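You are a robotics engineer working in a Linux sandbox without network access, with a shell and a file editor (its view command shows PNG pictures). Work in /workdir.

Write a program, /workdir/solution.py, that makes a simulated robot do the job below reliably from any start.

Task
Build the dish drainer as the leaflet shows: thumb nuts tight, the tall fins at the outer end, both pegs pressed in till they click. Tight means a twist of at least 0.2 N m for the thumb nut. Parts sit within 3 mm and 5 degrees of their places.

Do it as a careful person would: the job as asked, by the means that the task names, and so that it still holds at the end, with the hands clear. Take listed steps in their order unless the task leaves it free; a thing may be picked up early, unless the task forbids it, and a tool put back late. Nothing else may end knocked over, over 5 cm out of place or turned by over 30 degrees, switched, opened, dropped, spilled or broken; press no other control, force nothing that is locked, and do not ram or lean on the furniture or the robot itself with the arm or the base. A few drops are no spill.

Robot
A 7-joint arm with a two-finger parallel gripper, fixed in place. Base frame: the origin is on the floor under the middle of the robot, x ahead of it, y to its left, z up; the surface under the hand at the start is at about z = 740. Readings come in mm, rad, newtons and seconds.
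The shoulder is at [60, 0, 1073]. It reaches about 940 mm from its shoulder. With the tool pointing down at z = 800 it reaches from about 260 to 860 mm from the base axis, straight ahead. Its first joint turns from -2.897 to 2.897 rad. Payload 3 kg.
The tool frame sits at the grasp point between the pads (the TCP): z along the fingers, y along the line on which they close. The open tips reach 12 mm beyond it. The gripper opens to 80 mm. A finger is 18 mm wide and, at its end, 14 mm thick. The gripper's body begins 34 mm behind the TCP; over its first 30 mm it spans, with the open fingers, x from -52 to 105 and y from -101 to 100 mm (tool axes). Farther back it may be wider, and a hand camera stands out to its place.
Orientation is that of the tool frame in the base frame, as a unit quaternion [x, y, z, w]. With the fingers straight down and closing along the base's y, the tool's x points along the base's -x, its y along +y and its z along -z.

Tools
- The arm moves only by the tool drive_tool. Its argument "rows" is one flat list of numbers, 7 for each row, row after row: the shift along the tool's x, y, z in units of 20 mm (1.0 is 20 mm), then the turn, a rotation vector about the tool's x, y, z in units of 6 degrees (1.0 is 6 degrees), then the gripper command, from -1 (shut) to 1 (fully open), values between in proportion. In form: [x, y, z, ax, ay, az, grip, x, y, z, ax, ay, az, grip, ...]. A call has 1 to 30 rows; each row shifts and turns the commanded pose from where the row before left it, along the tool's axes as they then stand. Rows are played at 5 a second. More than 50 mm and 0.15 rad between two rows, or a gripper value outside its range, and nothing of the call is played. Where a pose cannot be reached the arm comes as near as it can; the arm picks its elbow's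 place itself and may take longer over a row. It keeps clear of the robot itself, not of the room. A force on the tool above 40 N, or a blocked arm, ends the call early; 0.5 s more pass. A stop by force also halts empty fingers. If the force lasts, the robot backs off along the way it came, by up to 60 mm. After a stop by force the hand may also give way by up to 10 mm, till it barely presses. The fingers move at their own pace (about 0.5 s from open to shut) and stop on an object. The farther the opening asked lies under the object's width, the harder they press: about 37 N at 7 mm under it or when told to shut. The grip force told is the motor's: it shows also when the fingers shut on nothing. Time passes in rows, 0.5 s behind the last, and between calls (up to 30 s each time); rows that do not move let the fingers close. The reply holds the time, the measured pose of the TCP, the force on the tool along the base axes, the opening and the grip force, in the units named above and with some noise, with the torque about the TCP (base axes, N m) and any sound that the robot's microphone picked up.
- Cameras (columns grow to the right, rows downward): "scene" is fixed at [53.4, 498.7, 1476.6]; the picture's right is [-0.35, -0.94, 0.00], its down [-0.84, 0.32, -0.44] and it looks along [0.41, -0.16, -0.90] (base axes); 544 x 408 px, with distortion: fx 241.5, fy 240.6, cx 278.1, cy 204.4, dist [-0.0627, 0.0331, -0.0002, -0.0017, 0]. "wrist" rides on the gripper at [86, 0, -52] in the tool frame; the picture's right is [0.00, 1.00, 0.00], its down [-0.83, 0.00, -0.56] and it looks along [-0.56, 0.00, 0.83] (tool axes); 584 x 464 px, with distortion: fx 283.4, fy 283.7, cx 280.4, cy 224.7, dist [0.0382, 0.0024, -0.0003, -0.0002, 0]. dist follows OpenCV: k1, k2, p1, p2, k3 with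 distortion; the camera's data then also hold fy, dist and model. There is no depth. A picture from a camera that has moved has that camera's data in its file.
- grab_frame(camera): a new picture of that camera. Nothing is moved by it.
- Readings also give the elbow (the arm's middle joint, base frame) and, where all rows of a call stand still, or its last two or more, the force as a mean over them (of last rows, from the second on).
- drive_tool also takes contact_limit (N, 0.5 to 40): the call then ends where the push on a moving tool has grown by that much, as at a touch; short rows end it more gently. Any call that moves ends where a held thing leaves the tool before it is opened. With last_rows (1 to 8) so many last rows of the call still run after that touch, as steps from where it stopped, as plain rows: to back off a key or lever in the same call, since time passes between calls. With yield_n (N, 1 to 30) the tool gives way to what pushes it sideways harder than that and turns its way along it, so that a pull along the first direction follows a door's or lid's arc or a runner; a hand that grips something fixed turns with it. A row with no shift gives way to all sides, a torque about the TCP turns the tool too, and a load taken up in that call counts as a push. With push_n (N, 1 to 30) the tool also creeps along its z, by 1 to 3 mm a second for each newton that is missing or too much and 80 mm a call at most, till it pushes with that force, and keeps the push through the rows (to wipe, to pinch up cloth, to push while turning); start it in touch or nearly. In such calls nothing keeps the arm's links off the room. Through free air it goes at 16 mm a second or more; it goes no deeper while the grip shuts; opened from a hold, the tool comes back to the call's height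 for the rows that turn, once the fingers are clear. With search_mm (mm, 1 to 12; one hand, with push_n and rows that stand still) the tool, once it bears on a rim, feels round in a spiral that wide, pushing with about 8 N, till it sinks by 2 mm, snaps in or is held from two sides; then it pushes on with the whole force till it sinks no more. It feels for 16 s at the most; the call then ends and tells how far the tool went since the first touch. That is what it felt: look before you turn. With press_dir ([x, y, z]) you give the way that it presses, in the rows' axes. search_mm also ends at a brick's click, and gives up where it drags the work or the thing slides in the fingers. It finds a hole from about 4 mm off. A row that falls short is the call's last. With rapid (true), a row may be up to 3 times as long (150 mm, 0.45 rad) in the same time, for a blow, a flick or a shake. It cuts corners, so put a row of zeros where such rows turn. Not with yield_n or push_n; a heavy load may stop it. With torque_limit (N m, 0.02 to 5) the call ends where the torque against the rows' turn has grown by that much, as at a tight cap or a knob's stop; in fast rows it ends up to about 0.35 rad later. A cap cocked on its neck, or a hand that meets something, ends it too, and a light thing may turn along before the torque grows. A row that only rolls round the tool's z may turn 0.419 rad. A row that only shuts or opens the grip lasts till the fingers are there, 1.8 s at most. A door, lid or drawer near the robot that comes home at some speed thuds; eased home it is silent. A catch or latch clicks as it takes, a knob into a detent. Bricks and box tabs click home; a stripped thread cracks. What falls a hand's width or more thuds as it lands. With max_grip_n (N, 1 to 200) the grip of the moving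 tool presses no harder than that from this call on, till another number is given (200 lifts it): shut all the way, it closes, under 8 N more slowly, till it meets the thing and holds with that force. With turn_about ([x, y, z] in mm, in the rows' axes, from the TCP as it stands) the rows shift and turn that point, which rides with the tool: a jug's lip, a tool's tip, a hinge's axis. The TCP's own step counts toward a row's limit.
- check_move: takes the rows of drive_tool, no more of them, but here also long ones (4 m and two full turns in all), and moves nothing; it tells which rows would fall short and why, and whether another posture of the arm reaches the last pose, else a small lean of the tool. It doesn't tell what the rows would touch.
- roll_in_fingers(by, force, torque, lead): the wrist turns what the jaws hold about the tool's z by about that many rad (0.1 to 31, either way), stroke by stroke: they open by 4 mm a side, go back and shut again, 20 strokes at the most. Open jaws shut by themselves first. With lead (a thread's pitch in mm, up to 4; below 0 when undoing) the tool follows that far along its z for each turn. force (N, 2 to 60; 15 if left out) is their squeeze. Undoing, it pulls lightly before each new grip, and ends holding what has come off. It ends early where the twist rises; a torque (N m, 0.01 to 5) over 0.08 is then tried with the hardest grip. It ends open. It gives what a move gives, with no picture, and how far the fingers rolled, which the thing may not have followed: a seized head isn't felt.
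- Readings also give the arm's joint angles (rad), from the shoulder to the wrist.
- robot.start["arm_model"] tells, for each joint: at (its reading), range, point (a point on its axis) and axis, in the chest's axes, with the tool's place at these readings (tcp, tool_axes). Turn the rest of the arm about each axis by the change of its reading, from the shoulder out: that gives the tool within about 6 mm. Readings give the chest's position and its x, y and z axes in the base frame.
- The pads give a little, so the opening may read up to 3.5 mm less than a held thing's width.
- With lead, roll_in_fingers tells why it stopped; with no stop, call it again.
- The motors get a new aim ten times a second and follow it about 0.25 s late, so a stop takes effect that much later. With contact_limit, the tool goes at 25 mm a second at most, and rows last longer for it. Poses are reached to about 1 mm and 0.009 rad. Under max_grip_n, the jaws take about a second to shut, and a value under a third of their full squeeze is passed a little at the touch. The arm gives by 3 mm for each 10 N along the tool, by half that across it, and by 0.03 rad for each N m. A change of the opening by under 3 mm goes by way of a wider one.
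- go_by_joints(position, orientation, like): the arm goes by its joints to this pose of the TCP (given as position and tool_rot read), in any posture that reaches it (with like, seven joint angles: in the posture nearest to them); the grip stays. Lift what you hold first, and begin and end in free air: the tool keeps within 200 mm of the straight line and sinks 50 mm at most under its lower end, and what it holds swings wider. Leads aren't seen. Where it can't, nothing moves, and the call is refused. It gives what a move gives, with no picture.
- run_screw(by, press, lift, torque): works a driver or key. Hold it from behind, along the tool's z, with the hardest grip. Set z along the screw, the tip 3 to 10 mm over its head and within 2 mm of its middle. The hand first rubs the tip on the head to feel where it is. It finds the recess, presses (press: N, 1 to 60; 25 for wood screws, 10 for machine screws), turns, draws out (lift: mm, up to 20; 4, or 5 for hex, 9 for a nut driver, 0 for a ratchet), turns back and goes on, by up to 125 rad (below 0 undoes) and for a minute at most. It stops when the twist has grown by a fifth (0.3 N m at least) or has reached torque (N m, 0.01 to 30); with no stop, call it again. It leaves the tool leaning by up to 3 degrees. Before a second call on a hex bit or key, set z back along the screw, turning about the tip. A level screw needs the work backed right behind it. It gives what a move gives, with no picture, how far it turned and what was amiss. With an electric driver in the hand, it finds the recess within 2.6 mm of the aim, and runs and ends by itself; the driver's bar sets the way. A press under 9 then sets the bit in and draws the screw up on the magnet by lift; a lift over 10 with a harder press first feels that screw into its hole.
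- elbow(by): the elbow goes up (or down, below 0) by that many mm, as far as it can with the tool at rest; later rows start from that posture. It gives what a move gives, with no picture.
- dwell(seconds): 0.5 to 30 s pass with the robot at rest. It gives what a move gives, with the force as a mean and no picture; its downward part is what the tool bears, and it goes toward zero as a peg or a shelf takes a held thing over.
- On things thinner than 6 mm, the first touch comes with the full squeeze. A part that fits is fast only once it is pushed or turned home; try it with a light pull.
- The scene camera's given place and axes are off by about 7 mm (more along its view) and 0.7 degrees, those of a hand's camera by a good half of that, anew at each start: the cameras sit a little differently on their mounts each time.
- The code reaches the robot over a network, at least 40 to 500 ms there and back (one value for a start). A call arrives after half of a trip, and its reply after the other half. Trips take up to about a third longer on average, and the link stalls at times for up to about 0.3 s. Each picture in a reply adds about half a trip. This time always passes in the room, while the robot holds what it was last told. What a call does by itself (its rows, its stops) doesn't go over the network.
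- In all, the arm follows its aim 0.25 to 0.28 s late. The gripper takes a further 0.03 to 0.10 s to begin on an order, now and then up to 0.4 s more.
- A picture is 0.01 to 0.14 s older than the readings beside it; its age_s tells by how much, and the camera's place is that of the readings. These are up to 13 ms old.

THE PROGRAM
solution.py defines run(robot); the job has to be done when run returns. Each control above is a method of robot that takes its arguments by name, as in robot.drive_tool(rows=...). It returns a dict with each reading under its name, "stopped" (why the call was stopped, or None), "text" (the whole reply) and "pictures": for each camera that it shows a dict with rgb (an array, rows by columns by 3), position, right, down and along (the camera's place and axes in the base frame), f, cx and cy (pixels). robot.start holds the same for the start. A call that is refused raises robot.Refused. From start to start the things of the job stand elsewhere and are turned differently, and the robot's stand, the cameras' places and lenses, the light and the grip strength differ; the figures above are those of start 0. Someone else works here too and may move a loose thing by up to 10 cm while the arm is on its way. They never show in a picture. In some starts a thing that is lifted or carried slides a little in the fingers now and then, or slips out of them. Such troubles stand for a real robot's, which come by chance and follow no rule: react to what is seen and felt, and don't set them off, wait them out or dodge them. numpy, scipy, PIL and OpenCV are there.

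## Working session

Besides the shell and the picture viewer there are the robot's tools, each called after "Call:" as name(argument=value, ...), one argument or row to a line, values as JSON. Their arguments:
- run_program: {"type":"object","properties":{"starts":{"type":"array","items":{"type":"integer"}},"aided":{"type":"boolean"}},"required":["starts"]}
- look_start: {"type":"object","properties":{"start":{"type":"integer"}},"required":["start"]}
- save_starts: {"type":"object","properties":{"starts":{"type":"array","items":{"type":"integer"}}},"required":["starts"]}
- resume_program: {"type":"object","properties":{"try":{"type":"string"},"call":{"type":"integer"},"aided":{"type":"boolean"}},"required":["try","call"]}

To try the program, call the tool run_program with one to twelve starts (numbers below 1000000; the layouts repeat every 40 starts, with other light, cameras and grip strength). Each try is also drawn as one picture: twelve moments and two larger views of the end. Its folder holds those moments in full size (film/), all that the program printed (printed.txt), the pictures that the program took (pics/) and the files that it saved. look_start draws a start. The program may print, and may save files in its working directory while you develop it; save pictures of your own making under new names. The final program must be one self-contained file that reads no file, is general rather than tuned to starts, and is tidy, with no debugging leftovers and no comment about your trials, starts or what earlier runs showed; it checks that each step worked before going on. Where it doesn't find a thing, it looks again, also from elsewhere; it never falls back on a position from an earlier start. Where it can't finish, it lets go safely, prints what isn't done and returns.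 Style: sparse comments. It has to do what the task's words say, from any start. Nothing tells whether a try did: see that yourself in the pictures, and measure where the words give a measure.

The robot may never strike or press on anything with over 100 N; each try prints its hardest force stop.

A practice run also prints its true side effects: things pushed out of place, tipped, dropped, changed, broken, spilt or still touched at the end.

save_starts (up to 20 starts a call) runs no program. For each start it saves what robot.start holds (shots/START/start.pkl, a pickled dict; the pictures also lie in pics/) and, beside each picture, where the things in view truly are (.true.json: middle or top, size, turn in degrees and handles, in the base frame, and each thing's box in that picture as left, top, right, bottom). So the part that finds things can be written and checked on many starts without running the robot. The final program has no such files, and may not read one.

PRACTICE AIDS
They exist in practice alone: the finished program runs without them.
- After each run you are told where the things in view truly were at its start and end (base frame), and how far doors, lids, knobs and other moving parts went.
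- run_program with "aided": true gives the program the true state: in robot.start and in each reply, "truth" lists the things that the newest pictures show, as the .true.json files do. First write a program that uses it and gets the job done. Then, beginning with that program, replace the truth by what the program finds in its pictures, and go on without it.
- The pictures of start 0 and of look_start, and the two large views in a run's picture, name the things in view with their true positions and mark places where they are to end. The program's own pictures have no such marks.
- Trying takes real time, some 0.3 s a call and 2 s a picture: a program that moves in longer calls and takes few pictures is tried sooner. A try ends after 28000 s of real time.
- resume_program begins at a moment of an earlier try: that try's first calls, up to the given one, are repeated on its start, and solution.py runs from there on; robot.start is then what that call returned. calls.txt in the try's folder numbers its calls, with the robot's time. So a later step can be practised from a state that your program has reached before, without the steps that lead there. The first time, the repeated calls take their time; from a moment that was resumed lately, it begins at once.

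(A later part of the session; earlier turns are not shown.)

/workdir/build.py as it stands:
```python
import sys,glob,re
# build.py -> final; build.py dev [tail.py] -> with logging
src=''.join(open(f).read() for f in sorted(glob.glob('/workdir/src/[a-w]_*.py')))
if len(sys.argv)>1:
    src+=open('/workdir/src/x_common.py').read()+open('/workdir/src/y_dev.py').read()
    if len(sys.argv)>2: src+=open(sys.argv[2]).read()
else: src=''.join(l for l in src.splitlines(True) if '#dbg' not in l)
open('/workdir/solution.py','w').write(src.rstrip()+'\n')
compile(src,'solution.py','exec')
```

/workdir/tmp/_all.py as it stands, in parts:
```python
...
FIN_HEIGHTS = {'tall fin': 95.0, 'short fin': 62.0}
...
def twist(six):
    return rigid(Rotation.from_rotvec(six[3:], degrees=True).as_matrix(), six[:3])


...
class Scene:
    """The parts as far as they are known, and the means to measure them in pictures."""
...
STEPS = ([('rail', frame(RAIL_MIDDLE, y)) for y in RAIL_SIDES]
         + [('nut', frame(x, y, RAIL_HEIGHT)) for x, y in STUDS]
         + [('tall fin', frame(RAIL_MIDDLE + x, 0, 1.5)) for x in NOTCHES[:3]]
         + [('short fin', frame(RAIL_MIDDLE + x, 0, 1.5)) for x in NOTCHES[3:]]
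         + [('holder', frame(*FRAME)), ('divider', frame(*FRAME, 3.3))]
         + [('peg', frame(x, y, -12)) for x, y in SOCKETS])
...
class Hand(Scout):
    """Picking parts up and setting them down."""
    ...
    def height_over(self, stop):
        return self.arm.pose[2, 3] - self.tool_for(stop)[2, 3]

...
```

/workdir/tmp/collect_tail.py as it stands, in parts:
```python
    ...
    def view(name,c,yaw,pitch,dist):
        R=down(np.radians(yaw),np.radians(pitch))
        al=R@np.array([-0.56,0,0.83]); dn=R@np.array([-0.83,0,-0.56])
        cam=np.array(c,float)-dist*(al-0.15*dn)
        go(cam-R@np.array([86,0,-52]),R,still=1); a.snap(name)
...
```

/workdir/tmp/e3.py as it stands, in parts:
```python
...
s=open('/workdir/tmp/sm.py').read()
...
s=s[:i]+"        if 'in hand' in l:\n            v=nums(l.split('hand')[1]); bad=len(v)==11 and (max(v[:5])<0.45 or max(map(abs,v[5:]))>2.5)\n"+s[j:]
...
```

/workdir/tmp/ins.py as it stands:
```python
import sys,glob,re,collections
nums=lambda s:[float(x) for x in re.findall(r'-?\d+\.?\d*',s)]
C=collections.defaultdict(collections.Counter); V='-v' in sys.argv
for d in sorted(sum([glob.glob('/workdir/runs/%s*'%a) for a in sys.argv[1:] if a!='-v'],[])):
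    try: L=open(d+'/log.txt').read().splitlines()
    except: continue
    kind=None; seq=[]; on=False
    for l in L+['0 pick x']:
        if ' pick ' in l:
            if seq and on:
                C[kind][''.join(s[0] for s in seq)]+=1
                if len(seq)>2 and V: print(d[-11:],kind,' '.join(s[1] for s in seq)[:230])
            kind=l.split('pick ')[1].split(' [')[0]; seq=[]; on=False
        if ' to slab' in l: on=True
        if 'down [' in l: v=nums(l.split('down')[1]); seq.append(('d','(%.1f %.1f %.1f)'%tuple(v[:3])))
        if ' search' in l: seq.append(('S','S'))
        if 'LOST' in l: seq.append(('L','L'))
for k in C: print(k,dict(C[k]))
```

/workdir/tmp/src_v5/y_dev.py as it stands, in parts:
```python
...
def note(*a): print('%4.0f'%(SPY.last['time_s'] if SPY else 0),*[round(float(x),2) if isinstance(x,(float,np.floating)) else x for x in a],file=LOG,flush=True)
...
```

```bash
cd /workdir; python3 tmp/sm.py 030 | cut -c1-150 | grep -v "TEST error" | head -120; python3 tmp/jd.py 030; python3 tmp/ins.py 030
```

```text
== 030_start124 478 END
   tall fi 074  185 down [ 0.8 0.3 12.5] [-0.2 -1.3 0.9] in row 4: the force on the tool 
   short f 156  305 GONE short fin [226.2 670.8 779.6]
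   short f 156  305 GONE short fin [206.1 770.8 779.5]
   short f 156  305 GONE short fin [200.2 803.8 779.5]
   short f 156  305 GONE rack [210 753.8 752.6]
   short f 163  317 rack [204.2 778.9 752.5] ['s', 's', 's']
== 030_start128 407 END
   tall fi 118  246 down [ 0.6 -0.8 0.2] [1.5 0 2.3] 
== 030_start133 411 END
   tall fi 075  160 in hand 0.72 0.66 0.84 0.43 0.77 [-0.1 0.1 11.9 -0.2 -0.2 -0.1]
   tall fi 123  252 down [ 0.4 -0.4 4.5] [-0.8 0.8 -1.8] in row 5: the force on the tool 
   short f 211  370 in hand 0.77 0.93 0.88 0.65 0.80 [ 0.8 0.3 3.6 -0.2 -1.3 0.1]
== 030_start134 429 END
   short f 136 261 SLIP [190 622.1 839.1]
   short f 152  285 fallen short fin [189 622 779] up [0 0 10] 0.80 0.65
   short f 187  347 in hand 0.70 0.93 0.88 0.67 0.81 [0 0.1 2.9 0 0.7 0 ]
== 030_start135 390 END
   tall fi 115  238 down [-1 0 7.4] [-1.4 -0.7 0.4] in row 4: the force on the tool 
== 030_start136 392 END
== 030_start137 461 END
   rail  043  106 GONE rail [438.8 259.6 751.2]
   rail  056  143 fallen rail [393 324 751] up [ 0 0 10] 0.92 0.98
== 030_start138 439 END
== 030_start139 538 END
   short f 145  349 down [-0.3 0.2 6.4] [ 0.6 -0.2 0 ] in row 5: the force on the tool 
   short f 210  476 down [0.4 0.3 5 ] [ 0.5 -0.6 1 ] in row 5: the force on the tool 
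== 030_start140 379 END
030_start124 13 cutlery0 [ 118.2 -172.5   -1.8] t0 y-13; cutlery0 [332.8  40.4 -16.2] t0 y-88; drying1 [ 137.6 -105.6    1.6] t0 y0; thumb0 [-151.    -9.6  -39.6] t0 y0; thumb2 [ 427.4 -226.7  -37.7] t0 y0
030_start128 13 cutlery0 [  74.3 -170.1   -2. ] t0 y-7; cutlery0 [229.1  94.5 -16.6] t0 y-22; drying1 [ 94.4 -97.3   1.4] t0 y0; thumb0 [-116.3  -91.4  -39.3] t0 y0; thumb2 [ 350.6 -101.2  -38.2] t0 y0
030_start133 13 cutlery0 [ 173.  -167.6   -1.9] t0 y-25; cutlery0 [312.8 -48.8 -16.3] t0 y-90; drying1 [ 188.5 -110.6    1.5] t0 y0; thumb0 [-110.6 -121.2  -39.3] t0 y0; thumb2 [ 373.4 -227.   -38.1] t0 y0
030_start134 13 cutlery0 [ 128.9 -134.6   -2.1] t0 y-8; cutlery0 [194.5 102.4 -16.8] t0 y61; drying1 [149.4 -61.2   1.2] t0 y0; thumb0 [-204.6  -90.1  -39.3] t0 y0; thumb2 [ 359.5 -236.3  -38.3] t0 y0
030_start135 13 cutlery0 [-443.9   65.3   -2.1] t0 y1; cutlery0 [-468.6 -112.6  -16.7] t0 y41; drying0 [-459.9  144.     1.3] t0 y0; thumb1 [-178.3  193.3  -38.4] t0 y0; thumb3 [359.8  73.4 -39.3] t0 y0
030_start136 13 cutlery0 [148.6 -77.9  -2.4] t0 y-11; cutlery0 [205.4  67.7 -17.1] t0 y59; drying1 [169.4  -8.1   0.9] t0 y0; thumb0 [-304.3 -147.5  -38.9] t0 y0; thumb2 [ 298.9 -132.6  -38.7] t0 y0
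030_start137 13 cutlery0 [188.4 -42.   -2.1] t0 y-6; cutlery0 [155.5  89.4 -16.9] t0 y-34; drying1 [209.1  33.5   1.3] t0 y0; thumb0 [-190.   -19.9  -39.4] t0 y0; thumb2 [186.3 -92.9 -38.5] t0 y0
030_start138 13 cutlery0 [-376.5   50.7   -2.4] t0 y2; cutlery0 [-516.  -155.4  -17.1] t0 y-63; drying0 [-393.2  128.8    0.9] t0 y0; thumb1 [-211.4  155.   -38.8] t0 y0; thumb3 [282.9 107.5 -38.9] t0 y0
030_start139 13 cutlery0 [ 166.2 -121.6   -2.4] t0 y-3; cutlery0 [284.7  10.4 -17.1] t0 y12; drying1 [242.6 -48.1   0.9] t0 y0; thumb0 [-99.  -54.7 -38.9] t0 y0; thumb2 [ 389.3 -223.7  -38.6] t0 y0
030_start140 13 cutlery0 [ 159.5 -110.6   -2.1] t0 y-32; cutlery0 [186.5  19.4 -16.7] t0 y76; drying1 [172.1 -59.    1.2] t0 y0; short2 [-0.6 -1.8  0.5] t0 y0; thumb0 [-245.6  -62.8  -39.3] t0 y0; thumb2 [ 310.1 -175
rail {'d': 15, 'dddd': 2, 'ddd': 2, 'dd': 1}
tall fin {'ddddddSd': 2, 'd': 17, 'ddd': 2, 'ddddd': 1, 'dddddd': 1, 'dd': 5, 'dddd': 2}
short fin {'d': 17, 'dd': 8, 'ddd': 3, 'ddddddSd': 2}
```

```bash
cd /workdir; cat > tmp/fin_tail2.py <<'E'

# rails and fins only; fins are let go where they first catch
STEPS[:]=[s for s in STEPS if s[0] in('rail','tall fin','short fin')]
_fh=Scene.fit_held; _rng=np.random.default_rng(); _seen=collections.Counter(); _st={'early':False,'nudge':True}
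def fit_held(self,part,view):
    _fh(self,part,view)
    key=sum(p.seat is not None for p in self.parts); _st['early']=False
    if part.kind in FIN_HEIGHTS and not _seen[key] and key>2:
        _seen[key]+=1; s=_rng.choice([-1,1]); e=np.array([s*_rng.uniform(1.5,2.5),0,0,0,s*_rng.uniform(0,1.5),0])
        _st['early']=True; _st['nudge']=_rng.random()<0.6
        note('  WARN TEST error',e,_st['nudge']); part.pose=view.tool@twist(e)@inv(view.tool)@part.pose
Scene.fit_held=fit_held
_dn=Hand.is_down; _nu=Hand.nudge
def is_down(self,stop): return _dn(self,stop) or _st['early'] and self.height_over(stop)<12
def nudge(self,part):
    if _st['nudge']: _nu(self,part)
Hand.is_down=is_down; Hand.nudge=nudge
E
python3 build.py dev tmp/fin_tail2.py
```

```text
(no output)
```

Call:
run_program(
  starts=[124,128,133,135,138,139],
  aided=true,
)

```text
start 124: the program ran to its end; ended at 861 s after 426 calls; force stops 0; side effects: none; picture: runs/031_start124/film.png
truly, at the start (base frame, mm): drainer slab middle [391.0, 440.0, 765.0], turned -38.0 degrees; notched rail middle [158.0, 396.0, 751.0], turned -76.0 degrees; notched rail middle [323.0, 181.0, 751.0], turned -47.0 degrees; tall plate fin middle [194.0, 836.0, 795.0], turned -79.0 degrees; tall plate fin middle [214.0, 736.0, 795.0], turned -79.0 degrees; tall plate fin middle [221.0, 703.0, 795.0], turned -79.0 degrees; short plate fin middle [207.0, 769.0, 779.0], turned -79.0 degrees; short plate fin middle [227.0, 669.0, 779.0], turned -79.0 degrees; cutlery holder middle [801.0, 222.0, 781.0], turned -126.0 degrees; cutlery divider middle [501.0, 185.0, 809.0], turned -51.0 degrees; thumb nut middle [99.0, 597.0, 748.0], turned -82.0 degrees; thumb nut middle [445.0, 23.0, 748.0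], turned -130.0 degrees; thumb nut middle [588.0, -56.0, 748.0], turned -75.0 degrees; drying peg middle [536.0, 141.0, 808.0], turned 129.0 degrees; drying peg middle [571.0, 97.0, 808.0], turned 129.0 degrees
truly, at the end (base frame, mm): drainer slab middle [391.0, 440.0, 765.0], turned -38.0 degrees; notched rail middle [306.0, 449.0, 768.0], turned -38.0 degrees; notched rail middle [361.0, 520.0, 768.0], turned -38.0 degrees; tall plate fin middle [323.0, 493.0, 806.0], turned -38.0 degrees; tall plate fin middle [302.0, 509.0, 806.0], turned -38.0 degrees; tall plate fin middle [281.0, 526.0, 806.0], turned -38.0 degrees; short plate fin middle [387.0, 443.0, 790.0], turned -38.0 degrees; short plate fin middle [365.0, 459.0, 790.0], turned -38.0 degrees; short plate fin middle [345.0, 476.0, 790.0], turned -38.0 degrees; cutlery holder middle [801.0, 222.0, 781.0], turned -126.0 degrees; cutlery divider middle [501.0, 185.0, 809.0], turned -51.0 degrees; thumb nut middle [9.0, 521.0, 748.0], turned 143.0 degrees; thumb nut middle [99.0, 597.0, 748.0], turned -82.0 degrees; thumb nut middle [445.0, 23.0, 748.0], turned -130.0 degrees; thumb nut middle [588.0, -56.0, 748.0], turned -75.0 degrees; drying peg middle [536.0, 141.0, 808.0], turned 129.0 degrees
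Trying again: the tall fin slipped out of the fingers.
Trying again: something has been moved.
The drainer is built.

start 128: the program ran to its end; ended at 564 s after 305 calls; force stops 0; side effects: none; picture: runs/031_start128/film.png
truly, at the start (base frame, mm): drainer slab middle [591.0, 376.0, 765.0], turned -46.0 degrees; notched rail middle [378.0, 308.0, 751.0], turned 103.0 degrees; notched rail middle [571.0, 76.0, 751.0], turned 137.0 degrees; tall plate fin middle [290.0, 669.0, 795.0], turned -27.0 degrees; tall plate fin middle [381.0, 622.0, 795.0], turned -27.0 degrees; tall plate fin middle [411.0, 606.0, 795.0], turned -27.0 degrees; short plate fin middle [320.0, 653.0, 779.0], turned -27.0 degrees; short plate fin middle [351.0, 638.0, 779.0], turned -27.0 degrees; short plate fin middle [441.0, 591.0, 779.0], turned -27.0 degrees; cutlery holder middle [932.0, 213.0, 781.0], turned 112.0 degrees; cutlery divider middle [634.0, 141.0, 809.0], turned -53.0 degrees; thumb nut middle [231.0, 409.0, 748.0], turned 118.0 degrees; thumb nut middle [290.0, 492.0, 748.0], turned -66.0 degrees; thumb nut middle [669.0, -34.0, 748.0], turned -158.0 degrees; thumb nut middle [751.0, -1.0, 748.0], turned -51.0 degrees; drying peg middle [667.0, 96.0, 808.0], turned 127.0 degrees
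truly, at the end (base frame, mm): drainer slab middle [591.0, 376.0, 765.0], turned -46.0 degrees; notched rail middle [508.0, 397.0, 768.0], turned 134.0 degrees; notched rail middle [573.0, 459.0, 768.0], turned -46.0 degrees; tall plate fin middle [531.0, 438.0, 806.0], turned -46.0 degrees; tall plate fin middle [512.0, 457.0, 806.0], turned -46.0 degrees; tall plate fin middle [494.0, 477.0, 806.0], turned -46.0 degrees; short plate fin middle [568.0, 398.0, 790.0], turned -46.0 degrees; short plate fin middle [550.0, 419.0, 790.0], turned -46.0 degrees; short plate fin middle [587.0, 380.0, 790.0], turned -46.0 degrees; cutlery holder middle [932.0, 213.0, 781.0], turned 112.0 degrees; cutlery divider middle [634.0, 141.0, 809.0], turned -53.0 degrees; thumb nut middle [231.0, 409.0, 748.0], turned 118.0 degrees; thumb nut middle [290.0, 492.0, 748.0], turned -66.0 degrees; thumb nut middle [751.0, -1.0, 748.0], turned -51.0 degrees; drying peg middle [667.0, 96.0, 808.0], turned 127.0 degrees; drying peg middle [700.0, 51.0, 808.0], turned 127.0 degrees
The drainer is built.

start 133: the program ran to its end; ended at 795 s after 420 calls; force stops 0; side effects: none; picture: runs/031_start133/film.png
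truly, at the start (base frame, mm): drainer slab middle [492.0, 369.0, 765.0], turned -44.0 degrees; notched rail middle [333.0, 316.0, 751.0], turned -53.0 degrees; notched rail middle [378.0, 152.0, 751.0], turned -40.0 degrees; tall plate fin middle [192.0, 735.0, 795.0], turned -57.0 degrees; tall plate fin middle [248.0, 650.0, 795.0], turned -57.0 degrees; tall plate fin middle [267.0, 621.0, 795.0], turned -57.0 degrees; short plate fin middle [211.0, 706.0, 779.0], turned -57.0 degrees; short plate fin middle [230.0, 678.0, 779.0], turned -57.0 degrees; short plate fin middle [286.0, 593.0, 779.0], turned -57.0 degrees; cutlery holder middle [797.0, 55.0, 781.0], turned -134.0 degrees; cutlery divider middle [614.0, 68.0, 809.0], turned -69.0 degrees; thumb nut middle [151.0, 380.0, 748.0], turned 169.0 degrees; thumb nut middle [171.0, 451.0, 748.0], turned 54.0 degrees; thumb nut middle [522.0, 87.0, 748.0], turned -141.0 degrees; thumb nut middle [591.0, -109.0, 748.0], turned -7.0 degrees; drying peg middle [634.0, 16.0, 808.0], turned 111.0 degrees
truly, at the end (base frame, mm): drainer slab middle [492.0, 369.0, 765.0], turned -44.0 degrees; notched rail middle [409.0, 388.0, 768.0], turned -44.0 degrees; notched rail middle [472.0, 452.0, 768.0], turned 136.0 degrees; tall plate fin middle [430.0, 429.0, 806.0], turned -44.0 degrees; tall plate fin middle [411.0, 447.0, 806.0], turned -44.0 degrees; tall plate fin middle [392.0, 467.0, 806.0], turned -44.0 degrees; short plate fin middle [489.0, 373.0, 790.0], turned -44.0 degrees; short plate fin middle [469.0, 392.0, 790.0], turned -44.0 degrees; short plate fin middle [450.0, 410.0, 790.0], turned -44.0 degrees; cutlery holder middle [797.0, 55.0, 781.0], turned -134.0 degrees; cutlery divider middle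 [614.0, 68.0, 809.0], turned -69.0 degrees; thumb nut middle [151.0, 380.0, 748.0], turned 169.0 degrees; thumb nut middle [171.0, 451.0, 748.0], turned 54.0 degrees; thumb nut middle [522.0, 87.0, 748.0], turned -141.0 degrees; thumb nut middle [591.0, -109.0, 748.0], turned -7.0 degrees; drying peg middle [634.0, 16.0, 808.0], turned 111.0 degrees
The drainer is built.

start 135: the program ran to its end; ended at 619 s after 362 calls; force stops 0; side effects: none; picture: runs/031_start135/film.png
truly, at the start (base frame, mm): drainer slab middle [541.0, 402.0, 765.0], turned 136.0 degrees; notched rail middle [315.0, 350.0, 751.0], turned 107.0 degrees; notched rail middle [518.0, 95.0, 751.0], turned -32.0 degrees; tall plate fin middle [250.0, 683.0, 795.0], turned -43.0 degrees; tall plate fin middle [325.0, 613.0, 795.0], turned -43.0 degrees; tall plate fin middle [350.0, 590.0, 795.0], turned -43.0 degrees; short plate fin middle [275.0, 660.0, 779.0], turned -43.0 degrees; short plate fin middle [300.0, 637.0, 779.0], turned -43.0 degrees; short plate fin middle [375.0, 567.0, 779.0], turned -43.0 degrees; cutlery holder middle [839.0, 215.0, 781.0], turned -3.0 degrees; cutlery divider middle [697.0, 105.0, 809.0], turned -43.0 degrees; thumb nut middle [178.0, 483.0, 748.0], turned 67.0 degrees; thumb nut middle [178.0, 591.0, 748.0], turned 110.0 degrees; thumb nut middle [661.0, -52.0, 748.0], turned 69.0 degrees; thumb nut middle [628.0, -16.0, 748.0], turned 70.0 degrees; drying peg middle [738.0, 67.0, 808.0], turned 137.0 degrees
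truly, at the end (base frame, mm): drainer slab middle [541.0, 402.0, 765.0], turned 136.0 degrees; notched rail middle [624.0, 383.0, 768.0], turned 136.0 degrees; notched rail middle [561.0, 319.0, 768.0], turned 136.0 degrees; tall plate fin middle [602.0, 342.0, 806.0], turned -44.0 degrees; tall plate fin middle [621.0, 323.0, 806.0], turned -44.0 degrees; tall plate fin middle [641.0, 304.0, 806.0], turned -45.0 degrees; short plate fin middle [545.0, 398.0, 790.0], turned -44.0 degrees; short plate fin middle [564.0, 379.0, 790.0], turned -44.0 degrees; short plate fin middle [583.0, 361.0, 790.0], turned -44.0 degrees; cutlery holder middle [839.0, 215.0, 781.0], turned -3.0 degrees; thumb nut middle [178.0, 483.0, 748.0], turned 67.0 degrees; thumb nut middle [178.0, 591.0, 748.0], turned 110.0 degrees; dish drainer leaflet middle [729.0, 519.0, 873.0], turned -40.0 degrees; fin holder middle [313.0, 625.0, 752.0], turned -43.0 degrees
The drainer is built.

start 138: the program ran to its end; ended at 1034 s after 503 calls; force stops 0; side effects: none; picture: runs/031_start138/film.png
truly, at the start (base frame, mm): drainer slab middle [436.0, 392.0, 765.0], turned 133.0 degrees; notched rail middle [143.0, 370.0, 751.0], turned 141.0 degrees; notched rail middle [345.0, 211.0, 751.0], turned -8.0 degrees; tall plate fin middle [147.0, 729.0, 795.0], turned -50.0 degrees; tall plate fin middle [212.0, 650.0, 795.0], turned -50.0 degrees; tall plate fin middle [234.0, 624.0, 795.0], turned -50.0 degrees; short plate fin middle [169.0, 703.0, 779.0], turned -50.0 degrees; short plate fin middle [191.0, 677.0, 779.0], turned -50.0 degrees; short plate fin middle [256.0, 598.0, 779.0], turned -50.0 degrees; cutlery holder middle [788.0, 185.0, 781.0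], turned 70.0 degrees; cutlery divider middle [542.0, 147.0, 809.0], turned -45.0 degrees; thumb nut middle [206.0, 431.0, 748.0], turned -13.0 degrees; thumb nut middle [110.0, 519.0, 748.0], turned 89.0 degrees; thumb nut middle [458.0, 58.0, 748.0], turned 49.0 degrees; thumb nut middle [553.0, -28.0, 748.0], turned 1.0 degrees; drying peg middle [582.0, 107.0, 808.0], turned 135.0 degrees
truly, at the end (base frame, mm): drainer slab middle [436.0, 392.0, 765.0], turned 133.0 degrees; notched rail middle [519.0, 370.0, 768.0], turned 133.0 degrees; notched rail middle [453.0, 309.0, 768.0], turned 133.0 degrees; tall plate fin middle [495.0, 329.0, 806.0], turned -47.0 degrees; tall plate fin middle [513.0, 309.0, 806.0], turned -47.0 degrees; tall plate fin middle [531.0, 290.0, 806.0], turned -47.0 degrees; short plate fin middle [441.0, 389.0, 790.0], turned -47.0 degrees; short plate fin middle [459.0, 369.0, 790.0], turned -47.0 degrees; short plate fin middle [477.0, 349.0, 790.0], turned -47.0 degrees; cutlery holder middle [788.0, 185.0, 781.0], turned 70.0 degrees; cutlery divider middle [542.0, 147.0, 809.0], turned -45.0 degrees; thumb nut middle [206.0, 431.0, 748.0], turned -13.0 degrees; thumb nut middle [110.0, 519.0, 748.0], turned 89.0 degrees; thumb nut middle [458.0, 58.0, 748.0], turned 49.0 degrees; thumb nut middle [553.0, -28.0, 748.0], turned 1.0 degrees; drying peg middle [582.0, 107.0, 808.0], turned 135.0 degrees
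Trying again: the short fin could not be picked up.
The drainer is built.

start 139: the program ran to its end; ended at 1229 s after 464 calls; force stops 0; side effects: none; picture: runs/031_start139/film.png
truly, at the start (base frame, mm): drainer slab middle [580.0, 384.0, 765.0], turned -39.0 degrees; notched rail middle [370.0, 328.0, 751.0], turned 138.0 degrees; notched rail middle [560.0, 172.0, 751.0], turned -53.0 degrees; tall plate fin middle [271.0, 678.0, 795.0], turned -34.0 degrees; tall plate fin middle [356.0, 621.0, 795.0], turned -34.0 degrees; tall plate fin middle [384.0, 602.0, 795.0], turned -34.0 degrees; short plate fin middle [299.0, 659.0, 779.0], turned -34.0 degrees; short plate fin middle [327.0, 640.0, 779.0], turned -34.0 degrees; short plate fin middle [412.0, 583.0, 779.0], turned -34.0 degrees; cutlery holder middle [930.0, 166.0, 781.0], turned 153.0 degrees; cutlery divider middle [755.0, 137.0, 809.0], turned -42.0 degrees; thumb nut middle [303.0, 478.0, 748.0], turned 53.0 degrees; thumb nut middle [510.0, 107.0, 748.0], turned 92.0 degrees; thumb nut middle [741.0, -89.0, 748.0], turned -30.0 degrees; drying peg middle [797.0, 100.0, 808.0], turned 138.0 degrees; drying peg middle [838.0, 62.0, 808.0], turned 138.0 degrees
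truly, at the end (base frame, mm): drainer slab middle [580.0, 384.0, 765.0], turned -39.0 degrees; notched rail middle [495.0, 395.0, 768.0], turned -38.0 degrees; notched rail middle [551.0, 465.0, 768.0], turned -38.0 degrees; tall plate fin middle [513.0, 438.0, 806.0], turned -38.0 degrees; tall plate fin middle [491.0, 454.0, 806.0], turned -39.0 degrees; tall plate fin middle [471.0, 472.0, 806.0], turned -39.0 degrees; short plate fin middle [555.0, 405.0, 790.0], turned -39.0 degrees; short plate fin middle [534.0, 421.0, 790.0], turned -39.0 degrees; short plate fin middle [576.0, 388.0, 790.0], turned -38.0 degrees; cutlery holder middle [930.0, 166.0, 781.0], turned 153.0 degrees; cutlery divider middle [755.0, 137.0, 809.0], turned -42.0 degrees; thumb nut middle [510.0, 107.0, 748.0], turned 92.0 degrees; thumb nut middle [741.0, -89.0, 748.0], turned -30.0 degrees; drying peg middle [797.0, 100.0, 808.0], turned 138.0 degrees; drying peg middle [838.0, 62.0, 808.0], turned 138.0 degrees; dish drainer leaflet middle [784.0, 501.0, 873.0], turned -47.0 degrees
Trying again: the rail did not go in.
Trying again: the rail did not go in.
The drainer is built.
```

```bash
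cd /workdir && ls && python3 tmp/sm.py 031 | head -120
```

```text
build.py
pics
runs
shots
solution.py
src
start0
tmp
== 031_start124 860 END
   tall fi 061 156 SLIP [278.6 536.2 924.9]
   tall fi 079  182 fallen tall fin [276 615 774] up [-7.8 0 6.2] 0.96 0.94
   tall fi 089  225 down [ 0.6 -0.1 1.4] [ 0.1 -1 1.9] in row 9: the force on the tool 
   tall fi 123  260 WARN TEST error [1.8 0 0 0 1 0 ] False
   tall fi 147  304 WARN TEST error [1.7 0 0 0 0.2 0 ] False
   short f 163  332 GONE short fin [226.4 670.9 779.7]
   short f 163  332 GONE short fin [206 770.8 779.6]
   short f 163  332 GONE short fin [200.4 804.1 779.6]
   short f 163  332 GONE rack [210.2 754 752.6]
   short f 170  344 rack [205.5 778.7 752.5] ['s', 's', 's']
   short f 180  368 WARN TEST error [-2.5 0 0 0 -0.2 0 ] False
   short f 180  386 down [ 0.9 -0.1 15 ] [ 1.7 -0.4 0.5] in row 4: the force on the tool 
   short f 209  410 sits short fin [-1 -2.6 9.4 0.1 0.7 -0.1] 0.90
   short f 215  422 sits short fin [-1 -2.5 9.4 0.1 0.7 -0.1] 0.89
   short f 221  434 sits short fin [-0.7 -2.4 10.2 0.1 0.3 -0.1] 0.88
   short f 227  445 sits short fin [-0.8 -2.6 10.2 0.1 0.4 -0.1] 0.86
   short f 227  445 WARN not seated short fin
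   short f 239  475 fallen short fin [342 475 800] up [0 0 10] 0.90 0.68
   short f 263  536 fallen short fin [345 477 790] up [0 0 10] 0.88 0.67
   short f 263  536 WARN there short fin
   short f 281  574 WARN TEST error [-2 0 0 0 -1.1 0 ] True
   short f 281  593 down [ 0.2 0.9 17.4] [ 0.6 -0.1 0.6] in row 5: the force on the tool 
   short f 311  618 sits short fin [-0.9 -4.2 9.7 0 -0.1 -0.2] 0.90
   short f 311  618 WARN nudge short fin [0.1 0.1 0 ] True
   short f 323  649 sits short fin [-0.6 -4.6 9.7 0.1 0.1 -0.3] 0.91
   short f 323  649 WARN nudge short fin [0 0.2 0 ] True
   short f 335  679 sits short fin [-0.5 -4.7 9.8 0.1 0 -0.3] 0.89
   short f 335  679 WARN nudge short fin [0 0.2 0 ] True
   short f 347  711 sits short fin [-0.6 -3.7 9.6 0.1 0.4 -0.3] 0.93
   short f 347  711 WARN not seated short fin
   short f 359  742 fallen short fin [362 457 801] up [0 0 10] 0.92 0.70
   short f 399  814 WARN TEST error [1.6 0 0 0 0.9 0 ] True
== 031_start128 564 END
   tall fi 090  186 WARN TEST error [-2.3 0 0 0 -1.3 0 ] True
   tall fi 104  205 sits tall fin [-0.5 -2.8 10.2 0.2 0.3 0.2] 0.84
   tall fi 104  205 WARN nudge tall fin [0 0.5 0 ] True
   tall fi 126  251 WARN TEST error [1.7 0 0 0 0.2 0 ] False
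   tall fi 140  270 sits tall fin [-0.7 3 9.9 -0.2 0.2 0 ] 0.92
   tall fi 146  281 sits tall fin [-0.7 2.8 9.8 -0.2 0.2 0 ] 0.92
   tall fi 152  292 sits tall fin [-0.7 2.9 9.8 -0.1 0.2 -0.1] 0.92
   tall fi 158  303 sits tall fin [-0.6 2.9 9.8 -0.1 0.2 0 ] 0.92
   tall fi 158  303 WARN not seated tall fin
   tall fi 170  328 fallen tall fin [535 441 817] up [0 0 10] 0.91 0.75
   short f 204  385 WARN TEST error [2.1 0 0 0 0.1 0 ] False
   short f 229  424 WARN TEST error [2 0 0 0 0.4 0 ] True
   short f 244  445 sits short fin [-1.2 3.2 10 -0.1 0.1 0 ] 0.89
   short f 244  445 WARN nudge short fin [-0.1 0.1 0 ] True
   short f 256  475 sits short fin [-0.4 3.2 9.9 -0.1 -0.2 0.1] 0.90
   short f 256  475 WARN nudge short fin [0.1 0 0 ] True
   short f 278  521 WARN TEST error [1.6 0 0 0 0.3 0 ] True
== 031_start133 795 END
   tall fi 099  194 WARN TEST error [2.2 0 0 0 1.4 0 ] True
   tall fi 113  212 sits tall fin [-0.8 4.7 9.8 -0.1 0.5 0.1] 0.91
   tall fi 113  212 WARN nudge tall fin [-0.6 0.4 0 ] True
   tall fi 125  241 sits tall fin [-0.7 3.2 9.5 -0.1 0.4 0.1] 0.94
   tall fi 125  241 WARN nudge tall fin [-0.4 0.4 0 ] True
   tall fi 147  288 WARN TEST error [1.6 0 0 0 0.5 0 ] True
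   tall fi 161  306 sits tall fin [-1.3 2.3 9.8 0 0.5 0.3] 0.93
   tall fi 161  306 WARN nudge tall fin [-0.5 0.5 0 ] True
   short f 183  355 WARN TEST error [-2.1 0 0 0 -0.8 0 ] False
   short f 198  375 sits short fin [-1.6 -3 9.4 0.1 0.4 0.2] 0.91
   short f 204  386 sits short fin [-1.2 -3 9.2 0.1 0.2 0.2] 0.93
   short f 210  396 sits short fin [-1.4 -2.9 9.4 0.1 0.3 0.3] 0.90
   short f 216  407 sits short fin [-1.2 -2.8 10.3 0.2 0 0.3] 0.90
   short f 216  407 WARN not seated short fin
   short f 229  435 fallen short fin [447 410 800] up [0 0 10] 0.92 0.69
   short f 254  492 fallen short fin [445 408 801] up [0 0 10] 0.92 0.71
   short f 278  547 fallen short fin [449 411 791] up [ 0 0 10] 0.91 0.71
   short f 278  547 WARN there short fin
   short f 296  582 WARN TEST error [1.6 0 0 0 1.5 0 ] False
   short f 311  601 sits short fin [-1.8 2.9 9.6 0 0.4 0.1] 0.92
   short f 317  612 sits short fin [-1.5 2.9 9.4 -0.1 0 0 ] 0.91
   short f 323  622 sits short fin [-1.3 2.9 9.4 -0.1 -0.1 0.1] 0.91
   short f 329  633 sits short fin [-1.2 2.8 10.5 -0.2 -0.2 0.1] 0.88
   short f 329  633 WARN not seated short fin
   short f 341  660 fallen short fin [470 395 801] up [0 0 10] 0.92 0.73
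   short f 381  725 WARN TEST error [-2.1 0 0 0 -1.1 0 ] True
   short f 396  745 sits short fin [-1.7 -2.4 9.7 0.1 0.1 0 ] 0.90
   short f 396  745 WARN nudge short fin [0 0.3 0 ] True
== 031_start135 619 END
   tall fi 091  186 WARN TEST error [2 0 0 0 1.4 0 ] False
   tall fi 105  204 sits tall fin [-1.2 -3.2 10.1 0.1 0.4 0 ] 0.91
   tall fi 111  214 sits tall fin [-0.9 -3.2 9.7 0.1 0.3 0 ] 0.91
   tall fi 117  224 sits tall fin [ 0 -3.2 9 0 -0.2 0 ] 0.94
   tall fi 123  234 sits tall fin [-1.3 -3.3 10 0 0.6 0 ] 0.92
   tall fi 123  234 WARN not seated tall fin
   tall fi 135  259 fallen tall fin [624 325 816] up [0 0 10] 0.94 0.82
   tall fi 169  312 WARN TEST error [-1.8 0 0 0 -1 0 ] True
   tall fi 183  330 sits tall fin [-0.7 2.9 10.1 -0.1 0.3 0.1] 0.94
   tall fi 183  330 WARN nudge tall fin [ 0.4 0 0 ] True
   short f 205  376 WARN TEST error [-2.2 0 0 0 -1 0 ] False
   short f 205  392 down [0 0.1 16.1] [ 0.3 -0.7 0.8] in row 6: the force on the tool 
   short f 243  428 WARN TEST error [2.4 0 0 0 1.5 0 ] False
   short f 262  452 sits short fin [-0.8 -2.9 10.2 0.1 -0.3 0.1] 0.94
   short f 268  462 sits short fin [-0.6 -2.8 10.3 0 -0.3 0 ] 0.91
   short f 274  473 sits short fin [-1 -2.9 9.9 0.1 0 0.1] 0.92
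   short f 280  483 sits short fin [-0.6 -2.9 9.9 0 -0.3 0.1] 0.94
   short f 280  483 WARN not seated short fin
   short f 293  511 fallen short fin [566 381 800] up [0 0 10] 0.93 0.79
   short f 328  566 WARN TEST error [2 0 0 0 0.5 0 ] True
   short f 356  606 sits short fin [ 1.7 -0.7 0.1 0 -2.9 0.1] 0.89
== 031_start138 1034 END
   tall fi 093  212 WARN TEST error [1.6 0 0 0 0.8 0 ] False
   tall fi 107  233 sits tall fin [-0.1 -2.4 10.1 -0.1 0.3 0 ] 0.94
   tall fi 113  244 sits tall fin [ 0.2 -2.3 9.7 0 0.2 0.1] 0.95
   tall fi 119  256 sits tall fin [ 0.3 -2.3 9.7 0 0.1 0 ] 0.96
   tall fi 125  267 sits tall fin [ 0.2 -2.2 9.5 0 0.2 0.1] 0.94
   tall fi 125  267 WARN not seated tall fin
   tall fi 137  296 fallen tall fin [513 312 817] up [ 0 0 10] 0.95 0.81
   tall fi 176  365 WARN TEST error [1.6 0 0 0 1.5 0 ] True
   tall fi 190  385 sits tall fin [-0.8 -2.9 9.7 0 0.2 -0.1] 0.96
   tall fi 190  385 WARN nudge tall fin [ 0.2 -0.1 0 ] True
   short f 212  438 WARN TEST error [1.6 0 0 0 1.4 0 ] False
   short f 227  461 sits short fin [-1.4 -2.6 9.7 -0.1 0.5 0.1] 0.95
   short f 233  472 sits short fin [-1.3 -2.6 9.6 0 0.4 0.1] 0.95
   short f 239  484 sits short fin [-1.4 -2.6 9.6 0 0.4 0.2] 0.95
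   short f 245  496 sits short fin [-1.5 -2.5 9.6 0 0.5 0.2] 0.95
   short f 245  496 WARN not seated short fin
   short f 257  525 fallen short fin [478 351 800] up [0 0 10] 0.95 0.75Exception ignored on flushing sys.stdout:
BrokenPipeError: [Errno 32] Broken pipe
```

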